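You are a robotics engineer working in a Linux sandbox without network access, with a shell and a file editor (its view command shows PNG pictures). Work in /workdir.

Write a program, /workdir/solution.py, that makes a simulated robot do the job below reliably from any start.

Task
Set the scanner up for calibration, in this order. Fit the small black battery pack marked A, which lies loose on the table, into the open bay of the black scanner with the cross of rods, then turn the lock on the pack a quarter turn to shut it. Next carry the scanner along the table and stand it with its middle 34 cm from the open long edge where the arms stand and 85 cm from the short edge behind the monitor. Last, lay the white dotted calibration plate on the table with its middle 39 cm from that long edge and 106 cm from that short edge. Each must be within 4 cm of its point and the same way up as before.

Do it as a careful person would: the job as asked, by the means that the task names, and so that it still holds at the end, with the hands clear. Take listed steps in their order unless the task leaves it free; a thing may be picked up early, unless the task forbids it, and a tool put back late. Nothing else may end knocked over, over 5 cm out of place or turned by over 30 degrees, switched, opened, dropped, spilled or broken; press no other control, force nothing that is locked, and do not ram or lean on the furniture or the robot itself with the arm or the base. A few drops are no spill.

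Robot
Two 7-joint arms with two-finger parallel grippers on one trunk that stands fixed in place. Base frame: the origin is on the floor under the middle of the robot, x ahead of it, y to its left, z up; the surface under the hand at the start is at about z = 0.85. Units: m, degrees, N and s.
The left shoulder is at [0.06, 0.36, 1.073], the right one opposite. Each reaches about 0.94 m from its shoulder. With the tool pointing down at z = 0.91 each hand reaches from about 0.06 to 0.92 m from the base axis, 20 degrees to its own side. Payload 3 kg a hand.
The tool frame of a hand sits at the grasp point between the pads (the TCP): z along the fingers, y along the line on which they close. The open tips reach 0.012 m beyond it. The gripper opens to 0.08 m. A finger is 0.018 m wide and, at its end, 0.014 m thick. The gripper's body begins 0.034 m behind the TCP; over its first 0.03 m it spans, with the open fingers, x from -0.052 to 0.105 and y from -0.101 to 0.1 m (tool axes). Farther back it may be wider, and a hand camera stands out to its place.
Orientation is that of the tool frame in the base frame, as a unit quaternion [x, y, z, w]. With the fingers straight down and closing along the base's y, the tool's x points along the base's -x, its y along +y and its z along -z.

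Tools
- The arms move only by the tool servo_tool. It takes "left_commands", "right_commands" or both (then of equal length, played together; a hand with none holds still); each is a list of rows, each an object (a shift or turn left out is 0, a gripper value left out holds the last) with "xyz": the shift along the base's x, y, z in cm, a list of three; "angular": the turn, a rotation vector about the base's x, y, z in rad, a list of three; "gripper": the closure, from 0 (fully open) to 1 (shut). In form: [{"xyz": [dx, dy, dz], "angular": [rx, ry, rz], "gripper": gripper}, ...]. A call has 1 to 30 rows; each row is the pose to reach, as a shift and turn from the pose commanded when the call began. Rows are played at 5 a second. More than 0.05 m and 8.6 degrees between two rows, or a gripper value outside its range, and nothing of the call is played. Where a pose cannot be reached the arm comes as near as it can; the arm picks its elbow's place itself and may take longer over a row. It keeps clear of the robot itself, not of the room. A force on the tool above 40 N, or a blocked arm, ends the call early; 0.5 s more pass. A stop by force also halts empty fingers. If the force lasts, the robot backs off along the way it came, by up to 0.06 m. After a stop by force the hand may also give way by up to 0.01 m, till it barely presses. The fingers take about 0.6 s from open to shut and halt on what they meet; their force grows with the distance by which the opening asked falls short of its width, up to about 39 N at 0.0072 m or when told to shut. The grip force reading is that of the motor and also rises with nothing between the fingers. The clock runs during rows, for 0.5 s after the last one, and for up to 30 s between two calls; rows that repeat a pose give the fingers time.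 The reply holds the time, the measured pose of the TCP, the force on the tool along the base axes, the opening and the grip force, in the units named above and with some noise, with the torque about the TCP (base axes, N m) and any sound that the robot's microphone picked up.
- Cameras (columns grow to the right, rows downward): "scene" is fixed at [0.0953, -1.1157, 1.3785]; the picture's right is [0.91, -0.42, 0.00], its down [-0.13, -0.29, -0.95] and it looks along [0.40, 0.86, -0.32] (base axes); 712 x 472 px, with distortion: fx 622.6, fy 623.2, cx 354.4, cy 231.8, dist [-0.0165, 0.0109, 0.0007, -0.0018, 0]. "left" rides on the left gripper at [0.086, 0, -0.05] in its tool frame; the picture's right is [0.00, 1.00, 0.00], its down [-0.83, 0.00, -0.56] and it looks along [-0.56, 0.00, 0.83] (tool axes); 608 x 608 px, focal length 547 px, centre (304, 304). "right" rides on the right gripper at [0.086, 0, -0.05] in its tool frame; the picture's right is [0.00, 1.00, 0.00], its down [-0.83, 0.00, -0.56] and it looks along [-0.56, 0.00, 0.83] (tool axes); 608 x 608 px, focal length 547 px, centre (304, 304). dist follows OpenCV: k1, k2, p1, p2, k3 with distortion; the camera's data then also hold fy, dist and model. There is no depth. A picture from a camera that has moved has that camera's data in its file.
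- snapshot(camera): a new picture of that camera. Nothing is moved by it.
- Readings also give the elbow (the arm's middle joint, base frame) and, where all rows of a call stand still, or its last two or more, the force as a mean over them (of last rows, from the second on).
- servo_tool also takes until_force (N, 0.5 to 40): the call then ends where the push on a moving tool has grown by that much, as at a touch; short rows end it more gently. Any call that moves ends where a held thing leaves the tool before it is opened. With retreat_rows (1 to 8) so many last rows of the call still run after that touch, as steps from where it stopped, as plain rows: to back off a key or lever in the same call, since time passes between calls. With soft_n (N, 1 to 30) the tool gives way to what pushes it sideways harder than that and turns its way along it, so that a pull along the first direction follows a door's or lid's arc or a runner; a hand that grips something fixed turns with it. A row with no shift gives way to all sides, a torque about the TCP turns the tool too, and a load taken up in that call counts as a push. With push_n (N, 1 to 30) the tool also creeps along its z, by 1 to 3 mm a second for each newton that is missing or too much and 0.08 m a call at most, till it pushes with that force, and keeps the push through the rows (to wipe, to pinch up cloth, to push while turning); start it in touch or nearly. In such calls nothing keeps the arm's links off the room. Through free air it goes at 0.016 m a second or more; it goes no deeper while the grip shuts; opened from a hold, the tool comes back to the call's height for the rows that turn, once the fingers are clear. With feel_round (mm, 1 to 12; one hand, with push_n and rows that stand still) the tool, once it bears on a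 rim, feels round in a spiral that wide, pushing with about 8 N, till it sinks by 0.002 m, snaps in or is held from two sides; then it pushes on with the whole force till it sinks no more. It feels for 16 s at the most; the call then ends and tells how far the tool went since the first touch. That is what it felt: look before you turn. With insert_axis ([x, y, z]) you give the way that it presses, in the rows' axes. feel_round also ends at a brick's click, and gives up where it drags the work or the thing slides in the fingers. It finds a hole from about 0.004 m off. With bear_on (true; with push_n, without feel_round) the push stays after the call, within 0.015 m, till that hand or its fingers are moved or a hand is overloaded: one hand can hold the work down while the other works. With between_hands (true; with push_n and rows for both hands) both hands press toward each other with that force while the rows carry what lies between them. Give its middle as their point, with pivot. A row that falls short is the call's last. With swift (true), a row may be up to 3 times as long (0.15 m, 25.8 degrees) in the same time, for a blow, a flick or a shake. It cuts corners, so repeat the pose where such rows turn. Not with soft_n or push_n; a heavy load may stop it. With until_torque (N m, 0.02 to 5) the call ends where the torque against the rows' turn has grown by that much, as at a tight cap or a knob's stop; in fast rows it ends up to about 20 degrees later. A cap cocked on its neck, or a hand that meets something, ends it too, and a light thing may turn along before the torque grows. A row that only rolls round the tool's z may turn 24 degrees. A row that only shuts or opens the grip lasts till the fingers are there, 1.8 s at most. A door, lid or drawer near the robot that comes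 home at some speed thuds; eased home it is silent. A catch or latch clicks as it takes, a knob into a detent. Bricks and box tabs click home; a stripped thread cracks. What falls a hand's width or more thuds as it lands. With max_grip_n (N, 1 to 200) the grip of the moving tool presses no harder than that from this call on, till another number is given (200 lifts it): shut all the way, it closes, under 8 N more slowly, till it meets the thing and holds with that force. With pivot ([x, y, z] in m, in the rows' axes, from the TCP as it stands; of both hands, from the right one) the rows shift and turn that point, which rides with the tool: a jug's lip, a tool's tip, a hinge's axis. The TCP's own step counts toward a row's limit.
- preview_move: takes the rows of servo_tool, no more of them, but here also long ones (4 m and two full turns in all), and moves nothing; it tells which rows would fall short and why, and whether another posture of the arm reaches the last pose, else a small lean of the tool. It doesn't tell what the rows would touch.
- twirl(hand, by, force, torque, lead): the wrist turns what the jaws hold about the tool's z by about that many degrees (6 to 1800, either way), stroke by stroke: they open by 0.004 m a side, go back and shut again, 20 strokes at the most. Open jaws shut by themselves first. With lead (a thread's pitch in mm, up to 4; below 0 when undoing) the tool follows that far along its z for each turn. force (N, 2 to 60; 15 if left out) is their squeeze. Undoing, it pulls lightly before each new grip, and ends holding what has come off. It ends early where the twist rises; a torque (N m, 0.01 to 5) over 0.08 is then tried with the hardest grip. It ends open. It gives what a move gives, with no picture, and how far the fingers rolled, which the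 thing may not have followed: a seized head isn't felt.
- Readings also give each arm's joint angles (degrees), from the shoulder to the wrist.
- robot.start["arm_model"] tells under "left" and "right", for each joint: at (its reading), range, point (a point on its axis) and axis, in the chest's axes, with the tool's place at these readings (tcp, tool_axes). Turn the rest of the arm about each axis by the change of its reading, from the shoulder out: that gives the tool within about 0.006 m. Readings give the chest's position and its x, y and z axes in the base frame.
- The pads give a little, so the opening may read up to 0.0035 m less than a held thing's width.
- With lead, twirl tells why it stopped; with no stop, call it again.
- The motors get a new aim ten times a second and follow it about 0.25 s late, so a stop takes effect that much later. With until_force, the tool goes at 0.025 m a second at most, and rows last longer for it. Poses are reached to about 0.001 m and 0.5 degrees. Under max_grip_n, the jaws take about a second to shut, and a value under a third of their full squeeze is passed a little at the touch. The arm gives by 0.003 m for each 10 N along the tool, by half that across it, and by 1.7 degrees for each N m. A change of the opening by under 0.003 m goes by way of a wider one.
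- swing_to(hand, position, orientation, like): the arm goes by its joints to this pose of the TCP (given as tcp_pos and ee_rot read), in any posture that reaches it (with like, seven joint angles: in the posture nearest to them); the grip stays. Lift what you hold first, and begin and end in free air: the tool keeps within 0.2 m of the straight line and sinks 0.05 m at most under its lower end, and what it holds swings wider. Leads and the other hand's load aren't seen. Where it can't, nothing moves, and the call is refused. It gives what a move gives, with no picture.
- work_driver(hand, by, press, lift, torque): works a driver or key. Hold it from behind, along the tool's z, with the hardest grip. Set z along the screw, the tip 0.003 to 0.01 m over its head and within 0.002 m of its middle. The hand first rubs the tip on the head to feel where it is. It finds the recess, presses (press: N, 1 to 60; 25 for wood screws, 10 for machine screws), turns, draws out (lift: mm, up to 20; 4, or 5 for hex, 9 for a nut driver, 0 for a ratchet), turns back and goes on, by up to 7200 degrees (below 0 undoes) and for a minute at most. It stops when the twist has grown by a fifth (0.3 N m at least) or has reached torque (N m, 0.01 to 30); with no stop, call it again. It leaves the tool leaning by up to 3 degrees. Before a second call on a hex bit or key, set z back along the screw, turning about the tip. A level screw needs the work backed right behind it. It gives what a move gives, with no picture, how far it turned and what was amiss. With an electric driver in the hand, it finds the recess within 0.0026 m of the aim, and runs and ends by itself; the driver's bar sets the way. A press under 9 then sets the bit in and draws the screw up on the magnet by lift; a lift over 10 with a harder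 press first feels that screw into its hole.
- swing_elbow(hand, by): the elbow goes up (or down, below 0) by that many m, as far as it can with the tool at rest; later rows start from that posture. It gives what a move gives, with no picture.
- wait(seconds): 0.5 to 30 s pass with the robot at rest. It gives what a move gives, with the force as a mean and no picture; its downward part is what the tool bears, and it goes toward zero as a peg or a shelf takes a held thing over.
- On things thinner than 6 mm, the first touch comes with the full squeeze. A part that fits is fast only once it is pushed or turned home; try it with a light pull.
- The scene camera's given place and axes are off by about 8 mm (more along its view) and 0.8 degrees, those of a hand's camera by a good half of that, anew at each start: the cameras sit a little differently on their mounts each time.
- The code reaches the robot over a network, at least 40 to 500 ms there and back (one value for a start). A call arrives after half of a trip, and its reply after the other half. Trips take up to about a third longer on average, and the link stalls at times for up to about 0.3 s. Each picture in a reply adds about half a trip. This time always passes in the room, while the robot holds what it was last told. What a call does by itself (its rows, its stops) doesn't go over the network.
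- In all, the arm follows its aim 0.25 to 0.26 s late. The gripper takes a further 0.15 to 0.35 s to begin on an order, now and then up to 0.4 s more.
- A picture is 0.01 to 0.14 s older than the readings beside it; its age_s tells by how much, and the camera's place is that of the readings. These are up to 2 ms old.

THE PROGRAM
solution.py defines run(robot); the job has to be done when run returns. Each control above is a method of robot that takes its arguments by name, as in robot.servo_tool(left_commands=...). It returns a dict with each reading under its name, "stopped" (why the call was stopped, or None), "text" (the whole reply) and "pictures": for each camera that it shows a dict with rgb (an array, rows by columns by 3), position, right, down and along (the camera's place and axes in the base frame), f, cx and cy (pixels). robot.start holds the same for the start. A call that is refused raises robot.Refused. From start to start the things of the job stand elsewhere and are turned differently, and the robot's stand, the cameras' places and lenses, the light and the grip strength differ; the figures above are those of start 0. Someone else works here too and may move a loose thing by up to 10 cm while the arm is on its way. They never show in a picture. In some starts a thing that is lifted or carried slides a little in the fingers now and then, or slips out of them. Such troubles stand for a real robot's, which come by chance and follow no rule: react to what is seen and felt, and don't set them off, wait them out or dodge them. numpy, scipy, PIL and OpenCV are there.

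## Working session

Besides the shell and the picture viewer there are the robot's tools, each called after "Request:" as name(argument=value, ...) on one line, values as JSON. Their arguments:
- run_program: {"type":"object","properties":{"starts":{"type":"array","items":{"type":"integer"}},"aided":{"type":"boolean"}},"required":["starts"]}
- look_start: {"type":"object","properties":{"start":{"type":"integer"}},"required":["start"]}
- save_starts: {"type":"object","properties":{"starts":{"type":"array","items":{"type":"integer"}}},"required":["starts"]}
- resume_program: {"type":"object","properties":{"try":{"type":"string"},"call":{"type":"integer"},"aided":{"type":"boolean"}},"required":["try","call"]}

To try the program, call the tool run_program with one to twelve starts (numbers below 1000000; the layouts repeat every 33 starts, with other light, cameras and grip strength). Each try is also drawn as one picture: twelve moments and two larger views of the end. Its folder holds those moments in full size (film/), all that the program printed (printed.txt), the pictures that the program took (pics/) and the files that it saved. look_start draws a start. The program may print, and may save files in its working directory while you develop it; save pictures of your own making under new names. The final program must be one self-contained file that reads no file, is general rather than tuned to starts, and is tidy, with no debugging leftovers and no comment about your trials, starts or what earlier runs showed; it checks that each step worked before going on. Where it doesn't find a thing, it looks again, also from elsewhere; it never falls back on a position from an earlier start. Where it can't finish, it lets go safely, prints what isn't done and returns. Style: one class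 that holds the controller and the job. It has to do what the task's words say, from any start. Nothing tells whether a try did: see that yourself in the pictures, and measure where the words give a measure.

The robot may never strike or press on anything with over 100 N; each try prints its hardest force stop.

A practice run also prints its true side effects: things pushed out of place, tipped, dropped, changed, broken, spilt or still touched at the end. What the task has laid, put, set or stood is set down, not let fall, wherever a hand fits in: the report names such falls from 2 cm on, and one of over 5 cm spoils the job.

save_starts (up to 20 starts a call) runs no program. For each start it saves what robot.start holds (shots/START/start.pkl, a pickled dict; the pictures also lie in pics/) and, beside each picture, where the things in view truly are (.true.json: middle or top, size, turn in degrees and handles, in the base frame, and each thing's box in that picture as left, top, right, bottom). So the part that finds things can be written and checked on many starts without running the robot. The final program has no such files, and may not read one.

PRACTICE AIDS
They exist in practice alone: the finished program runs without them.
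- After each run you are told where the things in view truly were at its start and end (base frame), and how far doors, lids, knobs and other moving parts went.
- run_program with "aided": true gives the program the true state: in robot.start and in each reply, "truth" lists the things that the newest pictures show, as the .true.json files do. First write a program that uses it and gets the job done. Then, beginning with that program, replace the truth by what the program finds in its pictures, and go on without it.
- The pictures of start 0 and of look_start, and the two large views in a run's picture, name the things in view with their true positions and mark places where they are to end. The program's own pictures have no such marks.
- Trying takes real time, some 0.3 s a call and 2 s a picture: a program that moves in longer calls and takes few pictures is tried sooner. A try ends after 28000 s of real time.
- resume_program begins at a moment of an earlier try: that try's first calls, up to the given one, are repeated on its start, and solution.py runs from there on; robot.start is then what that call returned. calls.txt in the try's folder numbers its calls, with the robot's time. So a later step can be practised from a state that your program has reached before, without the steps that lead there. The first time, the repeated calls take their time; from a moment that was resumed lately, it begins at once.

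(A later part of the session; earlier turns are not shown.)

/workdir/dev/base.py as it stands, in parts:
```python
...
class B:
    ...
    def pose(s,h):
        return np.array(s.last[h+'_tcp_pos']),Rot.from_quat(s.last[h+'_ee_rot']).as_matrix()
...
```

Request:
run_program(starts=[21,22,18,19,26,28,29,25], aided=true)

```text
start 21: the program ran to its end; ended at 410 s after 146 calls; force stops 0; side effects: none; picture: runs/017_start21/film.png
truly, at the start (base frame, m): laser scanner middle [0.746, 0.339, 0.939], turned 39.0 degrees; scanner battery lock middle [0.6, 0.039, 0.885], turned to 90.0 degrees (shut 0.0, open 90.0); scanning table middle top [0.775, -0.12, 0.85], turned 0.0 degrees; calibration plate middle [0.818, -0.407, 0.858], turned 29.0 degrees; scanning table near end top [0.78, -0.28, 0.85], turned 0.0 degrees; battery pack middle [0.6, 0.05, 0.865], turned 0.0 degrees
truly, at the end (base frame, m): laser scanner middle [0.746, 0.339, 0.939], turned 39.0 degrees; scanner battery lock middle [0.721, 0.37, 0.992], turned to 89.8 degrees (shut 0.0, open 90.0); scanning table middle top [0.775, -0.12, 0.85], turned 0.0 degrees; calibration plate middle [0.818, -0.407, 0.858], turned 29.0 degrees; scanning table near end top [0.78, -0.28, 0.85], turned 0.0 degrees; battery pack middle [0.714, 0.378, 0.971], turned 39.0 degrees; upright monitor middle [0.64, 0.661, 1.185], turned 0.0 degrees
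truly, parts that move: scanner battery lock turns from 0 (shut) to 90 (open) degrees: 90 at the start, 89.7 to 90 on the way, 89.8 at the end
mode: ('flip', 0, (0.34, -0.72))
fit_pack: the pack slipped out of the fingers
fit_pack: the pack slipped out of the fingers
fit_pack: the pack slipped out of the fingers

start 22: the program ran to its end; ended at 244 s after 146 calls; force stops 0; side effects: scanner/cap tipped; picture: runs/017_start22/film.png
truly, at the start (base frame, m): laser scanner middle [0.705, 0.294, 0.939], turned -119.0 degrees; scanner battery lock middle [0.6, -0.011, 0.885], turned to 90.0 degrees (shut 0.0, open 90.0); scanning table middle top [0.775, -0.17, 0.85], turned 0.0 degrees; calibration plate middle [0.689, -0.326, 0.858], turned 90.0 degrees; scanning table near end top [0.78, -0.33, 0.85], turned 0.0 degrees; battery pack middle [0.6, 0.0, 0.865], turned 0.0 degrees; upright monitor middle [0.64, 0.611, 1.185], turned 0.0 degrees
truly, at the end (base frame, m): laser scanner middle [0.705, 0.294, 0.939], turned -119.0 degrees; scanning table middle top [0.775, -0.17, 0.85], turned 0.0 degrees; calibration plate middle [0.689, -0.326, 0.858], turned 90.0 degrees; scanning table near end top [0.78, -0.33, 0.85], turned 0.0 degrees; battery pack middle [0.595, -0.063, 0.875], turned -39.0 degrees; pressed steel rail middle [0.97, -0.078, 0.937], turned -2.0 degrees
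truly, parts that move: scanner battery lock turns from 0 (shut) to 90 (open) degrees: 90 at the start, 89.6 to 90 on the way, 89.6 at the end
mode: ('flip', -90, (0.2, -0.75), (0.36, -0.7))
fit_pack: the left hand does not reach its pose
fit_pack: the left hand does not reach its pose
fit_pack: the left hand does not reach its pose
fit_pack: the left hand does not reach its pose
fit_pack: the left hand does not reach its pose
fit_pack: the left hand does not reach its pose
fit_pack: the left hand does not reach its pose
fit_pack: the left hand does not reach its pose
withdraw: the left hand does not reach its pose
withdraw: the left hand does not reach its pose
withdraw: the left hand does not reach its pose
withdraw: the left hand does not reach its pose
withdraw: the left hand does not reach its pose
withdraw: the left hand does not reach its pose
withdraw: the left hand does not reach its pose
withdraw: the left hand does not reach its pose

start 18: the program ran to its end; ended at 120 s after 62 calls; force stops 0; side effects: none; picture: runs/017_start18/film.png
truly, at the start (base frame, m): laser scanner middle [0.774, 0.35, 0.939], turned 108.0 degrees; scanner battery lock middle [0.6, 0.039, 0.885], turned to 90.0 degrees (shut 0.0, open 90.0); scanning table middle top [0.775, -0.12, 0.85], turned 0.0 degrees; calibration plate middle [0.809, -0.467, 0.858], turned -35.0 degrees; scanning table near end top [0.78, -0.28, 0.85], turned 0.0 degrees; battery pack middle [0.6, 0.05, 0.865], turned 0.0 degrees
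truly, at the end (base frame, m): laser scanner middle [0.774, 0.35, 0.939], turned 108.0 degrees; scanner battery lock middle [0.736, 0.338, 0.992], turned to 90.0 degrees (shut 0.0, open 90.0); scanning table middle top [0.775, -0.12, 0.85], turned 0.0 degrees; calibration plate middle [0.809, -0.467, 0.858], turned -35.0 degrees; scanning table near end top [0.78, -0.28, 0.85], turned 0.0 degrees; battery pack middle [0.726, 0.334, 0.971], turned 108.0 degrees; upright monitor middle [0.64, 0.661, 1.185], turned 0.0 degrees
truly, parts that move: scanner battery lock turns from 0 (shut) to 90 (open) degrees: 90 at the start, 90 to 90 on the way, 90 at the end
mode: ('drop', (0, 0, 0.095), 0)
fit_pack: the pack lay on the bay's rim

start 19: the program ran to its end; ended at 123 s after 63 calls; force stops 0; side effects: none; picture: runs/017_start19/film.png
truly, at the start (base frame, m): laser scanner middle [0.764, 0.37, 0.939], turned -90.0 degrees; scanner battery lock middle [0.65, 0.039, 0.885], turned to 90.0 degrees (shut 0.0, open 90.0); scanning table middle top [0.825, -0.12, 0.85], turned 0.0 degrees; calibration plate middle [0.822, -0.375, 0.858], turned 46.0 degrees; scanning table near end top [0.83, -0.28, 0.85], turned 0.0 degrees; battery pack middle [0.65, 0.05, 0.865], turned 0.0 degrees; upright monitor middle [0.69, 0.661, 1.185], turned 0.0 degrees
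truly, at the end (base frame, m): laser scanner middle [0.764, 0.37, 0.939], turned -90.0 degrees; scanner battery lock middle [0.804, 0.37, 0.992], turned to 90.0 degrees (shut 0.0, open 90.0); scanning table middle top [0.825, -0.12, 0.85], turned 0.0 degrees; calibration plate middle [0.822, -0.375, 0.858], turned 46.0 degrees; scanning table near end top [0.83, -0.28, 0.85], turned 0.0 degrees; battery pack middle [0.815, 0.37, 0.971], turned -91.0 degrees; upright monitor middle [0.69, 0.661, 1.185], turned 0.0 degrees
truly, parts that move: scanner battery lock turns from 0 (shut) to 90 (open) degrees: 90 at the start, 90 to 90 on the way, 90 at the end
mode: ('drop', (0, 0, 0.02), 0)
fit_pack: the pack lay on the bay's rim

start 26: the program ran to its end; ended at 1038 s after 270 calls; force stops 0; side effects: scanner/cap tipped; scanner/cap on the floor; picture: runs/017_start26/film.png
truly, at the start (base frame, m): laser scanner middle [0.763, 0.368, 0.939], turned 140.0 degrees; scanner battery lock middle [0.6, 0.039, 0.885], turned to 90.0 degrees (shut 0.0, open 90.0); scanning table middle top [0.775, -0.12, 0.85], turned 0.0 degrees; calibration plate middle [0.722, -0.434, 0.858], turned 176.0 degrees; scanning table near end top [0.78, -0.28, 0.85], turned 0.0 degrees; battery pack middle [0.6, 0.05, 0.865], turned 0.0 degrees; upright monitor middle [0.64, 0.661, 1.185], turned 0.0 degrees
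truly, at the end (base frame, m): laser scanner middle [0.763, 0.368, 0.939], turned 139.0 degrees; scanning table middle top [0.775, -0.12, 0.85], turned 0.0 degrees; calibration plate middle [0.722, -0.434, 0.858], turned 176.0 degrees; scanning table near end top [0.78, -0.28, 0.85], turned 0.0 degrees; upright monitor middle [0.64, 0.661, 1.185], turned -1.0 degrees
truly, parts that move: scanner battery lock turns from 0 (shut) to 90 (open) degrees: 90 at the start, 89 to 90 on the way, 89 at the end
mode: ('drop', (0.012, 0.01, 0.095), 8)
fit_pack: the pack slipped out of the fingers
fit_pack: the pack slipped out of the fingers
fit_pack: the pack slipped out of the fingers
fit_pack: the pack is not to be seen
fit_pack: the left hand does not reach its pose
fit_pack: the left hand does not reach its pose
fit_pack: the left hand does not reach its pose
fit_pack: the left hand does not reach its pose

start 28: the program ran to its end; ended at 334 s after 115 calls; force stops 0; side effects: scanner/cap tipped; scanner was dragged, not carried; picture: runs/017_start28/film.png
truly, at the start (base frame, m): laser scanner middle [0.757, 0.388, 0.939], turned -149.0 degrees; scanner battery lock middle [0.6, 0.089, 0.885], turned to 90.0 degrees (shut 0.0, open 90.0); scanning table middle top [0.775, -0.07, 0.85], turned 0.0 degrees; calibration plate middle [0.616, -0.285, 0.858], turned -113.0 degrees; scanning table near end top [0.78, -0.23, 0.85], turned 0.0 degrees; battery pack middle [0.6, 0.1, 0.865], turned 0.0 degrees
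truly, at the end (base frame, m): laser scanner middle [0.742, 0.452, 0.939], turned -146.0 degrees; scanner battery lock middle [0.695, 0.542, 0.868], turned to 90.0 degrees (shut 0.0, open 90.0); scanning table middle top [0.775, -0.07, 0.85], turned 0.0 degrees; calibration plate middle [0.616, -0.285, 0.858], turned -113.0 degrees; scanning table near end top [0.78, -0.23, 0.85], turned 0.0 degrees; upright monitor middle [0.632, 0.719, 1.185], turned -7.0 degrees; battery pack middle [0.672, 0.539, 0.868], turned -147.0 degrees; scan button middle [0.722, -0.55, 0.904], slid to -0.0 (shut 0.0, open 0.003)
truly, parts that move: scanner battery lock turns from 0 (shut) to 90 (open) degrees: 90 at the start, 90 to 90 on the way, 90 at the end; scan button slides from 0 (shut) to 3 (open) mm: -0 at the start, -0 to -0 on the way, -0 at the end; clear button slides from 0 (shut) to 3 (open) mm: -0 at the start, -0 to -0 on the way, -0 at the end
mode: ('drop', (0.06, -0.02, 0.095), 20)
fit_pack: stopped in row 11 (left hand): the arm was blocked; the commanded pose is now th
fit_pack: stopped in row 10 (left hand): the arm was blocked; the commanded pose is now th
fit_pack: stopped in row 10 (left hand): the arm was blocked (hand on something outside); 
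fit_pack: stopped in row 11 (left hand): the arm was blocked; the commanded pose is now th
fit_pack: stopped in row 11 (left hand): the arm was blocked (hand on something outside); 
fit_pack: stopped in row 11 (left hand): the arm was blocked (hand on something outside); 
fit_pack: the pack slipped out of the fingers
fit_pack: stopped in row 3 (left hand): the arm was blocked; the commanded pose is now the

start 29: the program ran to its end; ended at 428 s after 144 calls; force stops 1, the hardest at 40 N; side effects: scanner/cap tipped; picture: runs/017_start29/film.png
truly, at the start (base frame, m): laser scanner middle [0.81, 0.402, 0.939], turned 27.0 degrees; scanner battery lock middle [0.65, 0.089, 0.885], turned to 90.0 degrees (shut 0.0, open 90.0); scanning table middle top [0.825, -0.07, 0.85], turned 0.0 degrees; calibration plate middle [0.668, -0.355, 0.858], turned -20.0 degrees; scanning table near end top [0.83, -0.23, 0.85], turned 0.0 degrees
truly, at the end (base frame, m): laser scanner middle [0.81, 0.402, 0.939], turned 27.0 degrees; scanner battery lock middle [0.552, 0.355, 0.868], turned to 89.7 degrees (shut 0.0, open 90.0); scanning table middle top [0.825, -0.07, 0.85], turned 0.0 degrees; calibration plate middle [0.668, -0.355, 0.858], turned -20.0 degrees; scanning table near end top [0.83, -0.23, 0.85], turned 0.0 degrees; battery pack middle [0.544, 0.333, 0.868], turned -106.0 degrees; upright monitor middle [0.69, 0.711, 1.185], turned 0.0 degrees
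truly, parts that move: scanner battery lock turns from 0 (shut) to 90 (open) degrees: 90 at the start, 89.7 to 90 on the way, 89.7 at the end
mode: ('drop', (-0.03, 0, 0.095), -10)
fit_pack: stopped in row 5 (left hand): the force on the tool changed by as much as was as
fit_pack: stopped in row 5 (left hand): the force on the tool passed its limit at 40 N (th
fit_pack: stopped in row 6 (left hand): the force on the tool changed by as much as was as
fit_pack: stopped in row 5 (left hand): the force on the tool changed by as much as was as
fit_pack: stopped in row 6 (left hand): the force on the tool changed by as much as was as
fit_pack: stopped in row 6 (left hand): the force on the tool changed by as much as was as
fit_pack: stopped in row 6 (left hand): the force on the tool changed by as much as was as
fit_pack: stopped in row 6 (left hand): the force on the tool changed by as much as was as

start 25: the program ran to its end; ended at 248 s after 117 calls; force stops 0; side effects: none; picture: runs/017_start25/film.png
truly, at the start (base frame, m): laser scanner middle [0.725, 0.379, 0.939], turned -30.0 degrees; scanner battery lock middle [0.6, 0.039, 0.885], turned to 90.0 degrees (shut 0.0, open 90.0); scanning table middle top [0.775, -0.12, 0.85], turned 0.0 degrees; calibration plate middle [0.868, -0.299, 0.858], turned 106.0 degrees; scanning table near end top [0.78, -0.28, 0.85], turned 0.0 degrees; upright monitor middle [0.64, 0.661, 1.185], turned 0.0 degrees
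truly, at the end (base frame, m): laser scanner middle [0.725, 0.379, 0.939], turned -31.0 degrees; scanner battery lock middle [0.745, 0.413, 0.992], turned to 89.6 degrees (shut 0.0, open 90.0); scanning table middle top [0.775, -0.12, 0.85], turned 0.0 degrees; calibration plate middle [0.868, -0.299, 0.858], turned 106.0 degrees; scanning table near end top [0.78, -0.28, 0.85], turned 0.0 degrees; battery pack middle [0.75, 0.423, 0.971], turned -30.0 degrees; upright monitor middle [0.64, 0.661, 1.185], turned 0.0 degrees
truly, parts that move: scanner battery lock turns from 0 (shut) to 90 (open) degrees: 90 at the start, 89.6 to 90 on the way, 89.6 at the end
mode: ('drop', (-0.05, -0.07, 0.095), 30)
fit_pack: the pack slipped out of the fingers
fit_pack: the pack slipped out of the fingers
```

```bash
cd /workdir && cat > dev/lq.sh <<'EOF'
#!/bin/bash
cat $(ls -d /workdir/runs/*_start$1 | tail -1)/log.txt | sed -n '/SETUP DONE/,$p' | sed 's/, /,/g; s/ servo / /; s/; the commanded pose.*//; s/the force on the tool changed by as much as was asked/TOUCH/; s/ Tz[^ ]*//; s/ t=[^ ]*//; s/{[^}]*}//; s/ ([0-9.]*s)//; s/stopped in row//; s/ (left hand)//' | grep -v "snap \| l2 .*F\|r2 .*F\| wait \|see_upright_pack None\|see_loaded_scanner None" | cut -c1-${2:-150}
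EOF
chmod +x dev/lq.sh; dev/lq.sh 21 | grep -B2 "PRINT fit\|see_loose"; echo; dev/lq.sh 22 260 | grep -B6 -m1 "PRINT fit"
```

```text
   SEE see_empty_scanner [0.7458 0.3393 0.939 ] yaw 38.8 tilt 0.0 err [-0.2  0.3  0. ] -0.2
#44 l15 [0.4873,0.0506,1.1795] y-0.1 l0.3 F[0.8,-0.6,0.3] w0.0798 q[20,-7,15,110,1,76,35]  
   SEE see_loose_pack [0.7317 0.0635 0.868 ] yaw -68.6 tilt 90.0 err [-0.3 -0.5  0. ] -133.6
--
#53 l10 [0.733,0.0633,1.0355] y66.6 l22.0 F[0.1,-0.6,1.5] w0.022 q[28,39,2,69,-24,76,102]  [' 8: the held thing left the tool
      TRUE battery pack [0.836,0.036,0.868] -111.0 90
PRINT fit_pack: the pack slipped out of the fingers
--
   SEE see_empty_scanner [0.7459 0.3392 0.939 ] yaw 38.8 tilt 0.0 err [-0.1  0.2  0. ] -0.2
#59 l13 [0.6248,0.0709,1.18] y0.1 l0.2 F[0.4,-0.1,-0.6] w0.058 q[10,14,20,85,-5,82,30]  
   SEE see_loose_pack [0.8359 0.0357 0.868 ] yaw 23.2 tilt 90.0 err [-0.1 -0.3  0. ] 134.2
--
#74 l10 [0.5915,-0.0193,1.0744] y-125.6 l22.0 F[-0.7,0.3,0.4] w0.0799 q[-17,31,58,93,-4,68,-87]  
#75 l20 [0.4733,-0.0268,1.1809] y0.2 l0.2 F[-0.1,-0.3,0.2] w0.0799 q[-8,1,52,101,-1,78,44]  
   SEE see_loose_pack [ 0.596  -0.0206  0.868 ] yaw -79.1 tilt 90.0 err [0.  0.4 0. ] 131.9
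--
#85 l19 [0.5908,-0.019,1.0749] y-125.7 l54.2 F[0.8,0.2,0.1] w0.0215 q[17,33,44,88,-69,99,-56]  ['heard: thud']
      TRUE battery pack [0.651,0.104,0.885] -131.0 132
PRINT fit_pack: the pack slipped out of the fingers
--
   SEE see_empty_scanner [0.7461 0.3394 0.939 ] yaw 38.8 tilt 0.0 err [0.1 0.4 0. ] -0.2
#90 l16 [0.4897,-0.0029,1.1811] y0.1 l0.3 F[-1.0,0.5,0.5] w0.0577 q[-14,0,54,102,0,78,40]  
   SEE see_loose_pack [0.6561 0.1611 0.868 ] yaw -38.2 tilt 90.0 err [-0.9  0.1  0. ] 142.8
--
#106 l22 [0.4905,-0.0018,1.1795] y-0.0 l0.3 F[0.3,0.1,0.0] w0.0798 q[-12,0,52,103,0,77,40]  
   SEE see_upright_pack [ 0.5944 -0.0125  0.865 ] yaw -125.2 tilt 0.0 err [0.4 0.5 0. ] 0.8
   SEE see_loose_pack [ 0.5944 -0.0125  0.865 ] yaw -125.2 tilt 0.0 err [0.4 0.5 0. ] 0.8
--
#117 l12 [0.5964,-0.0124,1.0151] y143.6 l0.3 F[-0.6,-0.2,1.1] w0.0275 q[-18,40,66,96,-38,69,-159]  [' 9: the held thing left the tool
      TRUE battery pack [0.59,-0.016,0.865] -128.0 0
PRINT fit_pack: the pack slipped out of the fingers
--
#123 l16 [0.4827,-0.0113,1.1789] y-0.0 l0.1 F[0.2,0.5,-0.1] w0.0581 q[-13,0,55,103,0,77,41]  
   SEE see_upright_pack [ 0.5901 -0.0147  0.865 ] yaw -127.8 tilt 0.0 err [0.1 1.3 0. ] 0.2
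   SEE see_loose_pack [ 0.5901 -0.0147  0.865 ] yaw -127.8 tilt 0.0 err [0.1 1.3 0. ] 0.2

#75 l3 [0.5895,-0.0697,0.878] y-129.2 l53.7 F[0.13,0.19,0.01] w0.08 q[70,48,-25,87,-37,66,-57]  
      TRUE battery pack [0.595,-0.063,0.875] -39.0 90
#76 l14 [0.5894,-0.07,0.9276] y-129.2 l53.7 F[0.0,0.0,0.0] w0.08 q[71,44,-25,87,-38,69,-60]  
#77 l10 [0.5892,-0.0697,1.0453] y-129.2 l53.6 F[-0.1,0.0,-0.4] w0.08 q[72,35,-26,85,-40,78,-67]  ['left hand out of reach,approached as far as the arm can: row 7 (row 7: the arm would meet the other arm; short by 0.009 m and 0.0 degrees)']
#78 l5 [0.5891,-0.0698,1.0449] y-129.2 l53.7 F[-0.4,-0.6,-0.2] w0.08 q[72,35,-26,85,-40,78,-67]  ['left hand out of reach,approached as far as the arm can: row 1 (row 1: the arm would meet the other arm; short by 0.004 m and 0.0 degrees)']
#79 l5 [0.5891,-0.0698,1.0449] y-129.2 l53.7 F[-0.4,-0.2,0.2] w0.08 q[72,35,-26,85,-40,78,-67]  ['left hand out of reach,approached as far as the arm can: row 1 (row 1: the arm would meet the other arm; short by 0.005 m and 0.0 degrees)']
PRINT fit_pack: the left hand does not reach its pose
```

```bash
cd /workdir && dev/lq.sh 26 | sed -n '1,/not to be seen/p' | grep -v "scanner" | head -64
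```

```text
SETUP DONE ('drop',(0.012,0.01,0.095),8) 40
PRINT mode: ('drop',(0.012,0.01,0.095),8)
#41 l5 [0.7303,0.3302,1.0746] y49.8 l0.1 F[1.0,1.1,0.4] w0.0579 q[26,24,-29,88,12,71,45]  
#43 l10 [0.6024,0.3306,1.1797] y-0.0 l0.2 F[-0.3,0.5,0.0] w0.0579 q[29,-4,-25,107,-2,77,4]  
   SEE see_loose_pack None
#46 l11 [0.5185,0.0811,1.1792] y0.1 l0.2 F[-0.1,-0.3,-0.2] w0.0579 q[40,-5,-8,108,-1,77,32]  
   SEE see_loose_pack None
#49 l10 [0.5159,0.3313,1.1799] y-0.0 l0.1 F[0.6,-0.8,-1.4] w0.0579 q[34,-21,-26,122,-9,77,12]  
   SEE see_loose_pack [0.4785 0.3141 0.868 ] yaw 126.9 tilt 90.0 err [0.5 1.1 0. ] -24.1
#52 l3 [0.5159,0.3311,1.1799] y-0.0 l0.0 F[-0.19,0.01,-0.16] w0.0799 q[34,-21,-26,122,-9,77,12]  
#53 l28 [0.479,0.3137,1.0758] y171.7 l21.9 F[0.0,-1.0,0.1] w0.0799 q[86,-30,-70,124,-22,91,-160]  
#54 l8 [0.4787,0.314,0.9219] y171.7 l21.9 F[0.8,0.7,-0.3] w0.0799 q[105,-28,-97,134,-28,69,-159]  
#55 l13 [0.4786,0.3141,0.8722] y171.7 l21.9 F[-0.4,-0.1,0.5] w0.0799 q[114,-32,-108,135,-33,64,-156]  
#56 l3 [0.4786,0.3141,0.8723] y172.1 l21.7 F[-0.28,0.02,0.22] w0.05 q[114,-32,-108,135,-33,64,-156]  
      TRUE battery pack [0.478,0.314,0.868] -163.0 90
#57 l11 [0.4787,0.3138,0.9114] y172.1 l22.1 F[-0.5,0.2,-1.5] w0.05 q[108,-28,-100,134,-28,68,-159]  
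      TRUE battery pack [0.478,0.314,0.907] -133.0 90
#58 l10 [0.4786,0.3137,1.0749] y172.1 l22.1 F[-0.2,0.5,-1.0] w0.05 q[86,-29,-70,124,-21,90,-160]  
      TRUE battery pack [0.478,0.314,1.071] -136.0 90
#59 l16 [0.5205,0.1926,1.0759] y-164.6 l5.5 F[0.6,0.8,0.3] w0.0216 q[79,-22,-54,132,-25,59,-126]  ['heard: thud',' 8: the held thing left the tool
      TRUE battery pack [0.446,0.03,0.875] 18.0 90
PRINT fit_pack: the pack slipped out of the fingers
#61 l3 [0.5197,0.1922,1.0756] y-164.7 l5.4 F[0.18,0.06,0.16] w0.0576 q[79,-22,-54,132,-25,60,-126]  
#62 l16 [0.6277,0.2634,1.0745] y-53.9 l3.0 F[-0.4,0.3,0.3] w0.0576 q[69,12,-63,110,10,67,-52]  
#63 l16 [0.7296,0.3307,1.075] y49.3 l0.3 F[0.1,0.2,-1.1] w0.0576 q[52,41,-68,86,38,79,30]  
#65 l14 [0.4097,0.193,1.1802] y0.1 l0.3 F[0.1,0.2,-0.4] w0.0576 q[142,50,-135,131,33,90,-6]  
   SEE see_loose_pack [0.4454 0.0301 0.875 ] yaw 18.3 tilt 90.0 err [-0.6  0.1  0. ] 0.3
#68 l3 [0.4097,0.1931,1.1802] y0.1 l0.3 F[0.18,0.12,0.21] w0.0799 q[142,50,-135,131,33,90,-6]  
#69 l13 [0.4448,0.0304,1.0751] y-71.9 l0.1 F[0.7,0.3,0.4] w0.0799 q[140,29,-107,125,30,68,-54]  
#70 l8 [0.4453,0.0297,0.9281] y-71.8 l0.1 F[-0.9,-0.4,-0.6] w0.0799 q[118,26,-78,133,36,47,-56]  
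#71 l14 [0.4453,0.0294,0.8781] y-71.8 l0.1 F[-0.1,-0.4,0.0] w0.0799 q[108,30,-66,133,43,42,-61]  
#72 l3 [0.4453,0.0294,0.8781] y-71.8 l0.1 F[0.09,0.14,0.09] w0.0359 q[108,30,-66,133,43,42,-61]  
      TRUE battery pack [0.445,0.03,0.875] 18.0 90
#73 l11 [0.4455,0.0303,0.9182] y-71.8 l0.1 F[0.3,-0.5,-0.5] w0.0359 q[116,27,-75,133,37,46,-58]  
      TRUE battery pack [0.445,0.031,0.915] 18.0 90
#74 l10 [0.4455,0.0299,1.0748] y-71.8 l0.1 F[0.0,0.7,-0.9] w0.0359 q[141,27,-108,125,28,67,-53]  
      TRUE battery pack [0.445,0.03,1.072] 18.0 90
#75 l14 [0.5904,-0.0195,1.0749] y9.5 l0.2 F[0.3,-0.9,-1.6] w0.0359 q[92,45,-78,91,44,81,20]  
      TRUE battery pack [0.59,-0.02,1.072] 100.0 90
#76 l8 [0.5898,-0.0188,0.9039] y9.5 l0.3 F[-0.3,0.0,-1.6] w0.0359 q[89,55,-67,100,56,66,14]  
      TRUE battery pack [0.59,-0.019,0.901] 99.0 90
#77 l16 [0.5906,-0.0186,0.8779] y9.5 l0.2 F[0.0,0.8,-0.4] w0.0359 q[88,56,-64,100,57,63,13]  [" 13: TOUCH
      TRUE battery pack [0.59,-0.019,0.875] 100.0 90
#78 l3 [0.5905,-0.0187,0.8779] y9.5 l0.2 F[-0.18,-0.06,-0.06] w0.08 q[88,56,-64,100,57,63,13]  
      TRUE battery pack [0.59,-0.019,0.875] 99.0 90
#79 l14 [0.59,-0.0188,0.9276] y9.5 l0.2 F[0.3,-0.7,-0.2] w0.08 q[90,52,-68,100,53,66,15]  
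#80 l10 [0.5895,-0.019,1.0754] y9.5 l0.2 F[-1.3,0.1,0.2] w0.08 q[92,44,-78,91,44,80,20]  
#81 l8 [0.4776,-0.019,1.1801] y-0.1 l0.3 F[0.5,-1.6,-0.7] w0.08 q[121,35,-99,100,35,87,18]  
   SEE see_loose_pack [ 0.5906 -0.0179  0.875 ] yaw 99.6 tilt 90.0 err [0.6 1.1 0. ] 0.6
#84 l3 [0.4779,-0.0189,1.1801] y-0.1 l0.3 F[-0.04,0.15,-0.03] w0.08 q[121,35,-99,100,35,87,18]  
#85 l26 [0.5904,-0.0185,1.0754] y-170.4 l21.9 F[-0.6,-0.3,0.0] w0.08 q[61,38,-46,71,37,100,-152]  
#86 l8 [0.5908,-0.0177,0.9282] y-170.3 l21.9 F[0.1,0.8,0.6] w0.08 q[62,45,-42,83,40,84,-158]  
#87 l14 [0.5903,-0.0178,0.878] y-170.3 l21.9 F[-0.2,-0.2,0.0] w0.08 q[62,49,-40,84,42,80,-160]  
#88 l3 [0.5903,-0.0178,0.878] y-170.3 l21.9 F[-0.02,-0.23,0.04] w0.0359 q[62,49,-40,84,42,80,-160]  
      TRUE battery pack [0.59,-0.018,0.875] 100.0 90
#89 l12 [0.5909,-0.0174,0.9175] y-170.5 l22.1 F[0.2,-0.2,-0.6] w0.0227 q[62,46,-42,83,41,84,-159]  
      TRUE battery pack [0.577,-0.025,0.875] 111.0 90
PRINT fit_pack: the pack slipped out of the fingers
#91 l3 [0.5909,-0.0173,0.9174] y-170.5 l22.1 F[0.03,0.06,0.09] w0.0586 q[62,46,-42,83,41,84,-159]  
#92 l14 [0.5907,-0.0173,0.9672] y-170.5 l22.1 F[-0.6,0.4,-0.4] w0.0586 q[63,42,-44,81,39,88,-157]  
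#93 l8 [0.5903,-0.0179,1.0751] y-170.4 l22.0 F[0.3,-0.3,0.0] w0.0586 q[61,38,-45,72,37,100,-152]  
#94 l17 [0.6647,0.1683,1.0744] y-53.0 l10.3 F[-0.3,0.2,-0.9] w0.0586 q[81,33,-77,104,43,66,-62]  
#95 l16 [0.7298,0.3298,1.0751] y49.3 l0.3 F[-0.1,0.3,-0.1] w0.0586 q[56,53,-82,85,52,87,25]  
#97 l16 [0.4709,-0.019,1.1808] y0.2 l0.1 F[-0.8,0.4,-0.7] w0.0586 q[119,46,-105,100,44,93,12]  
```

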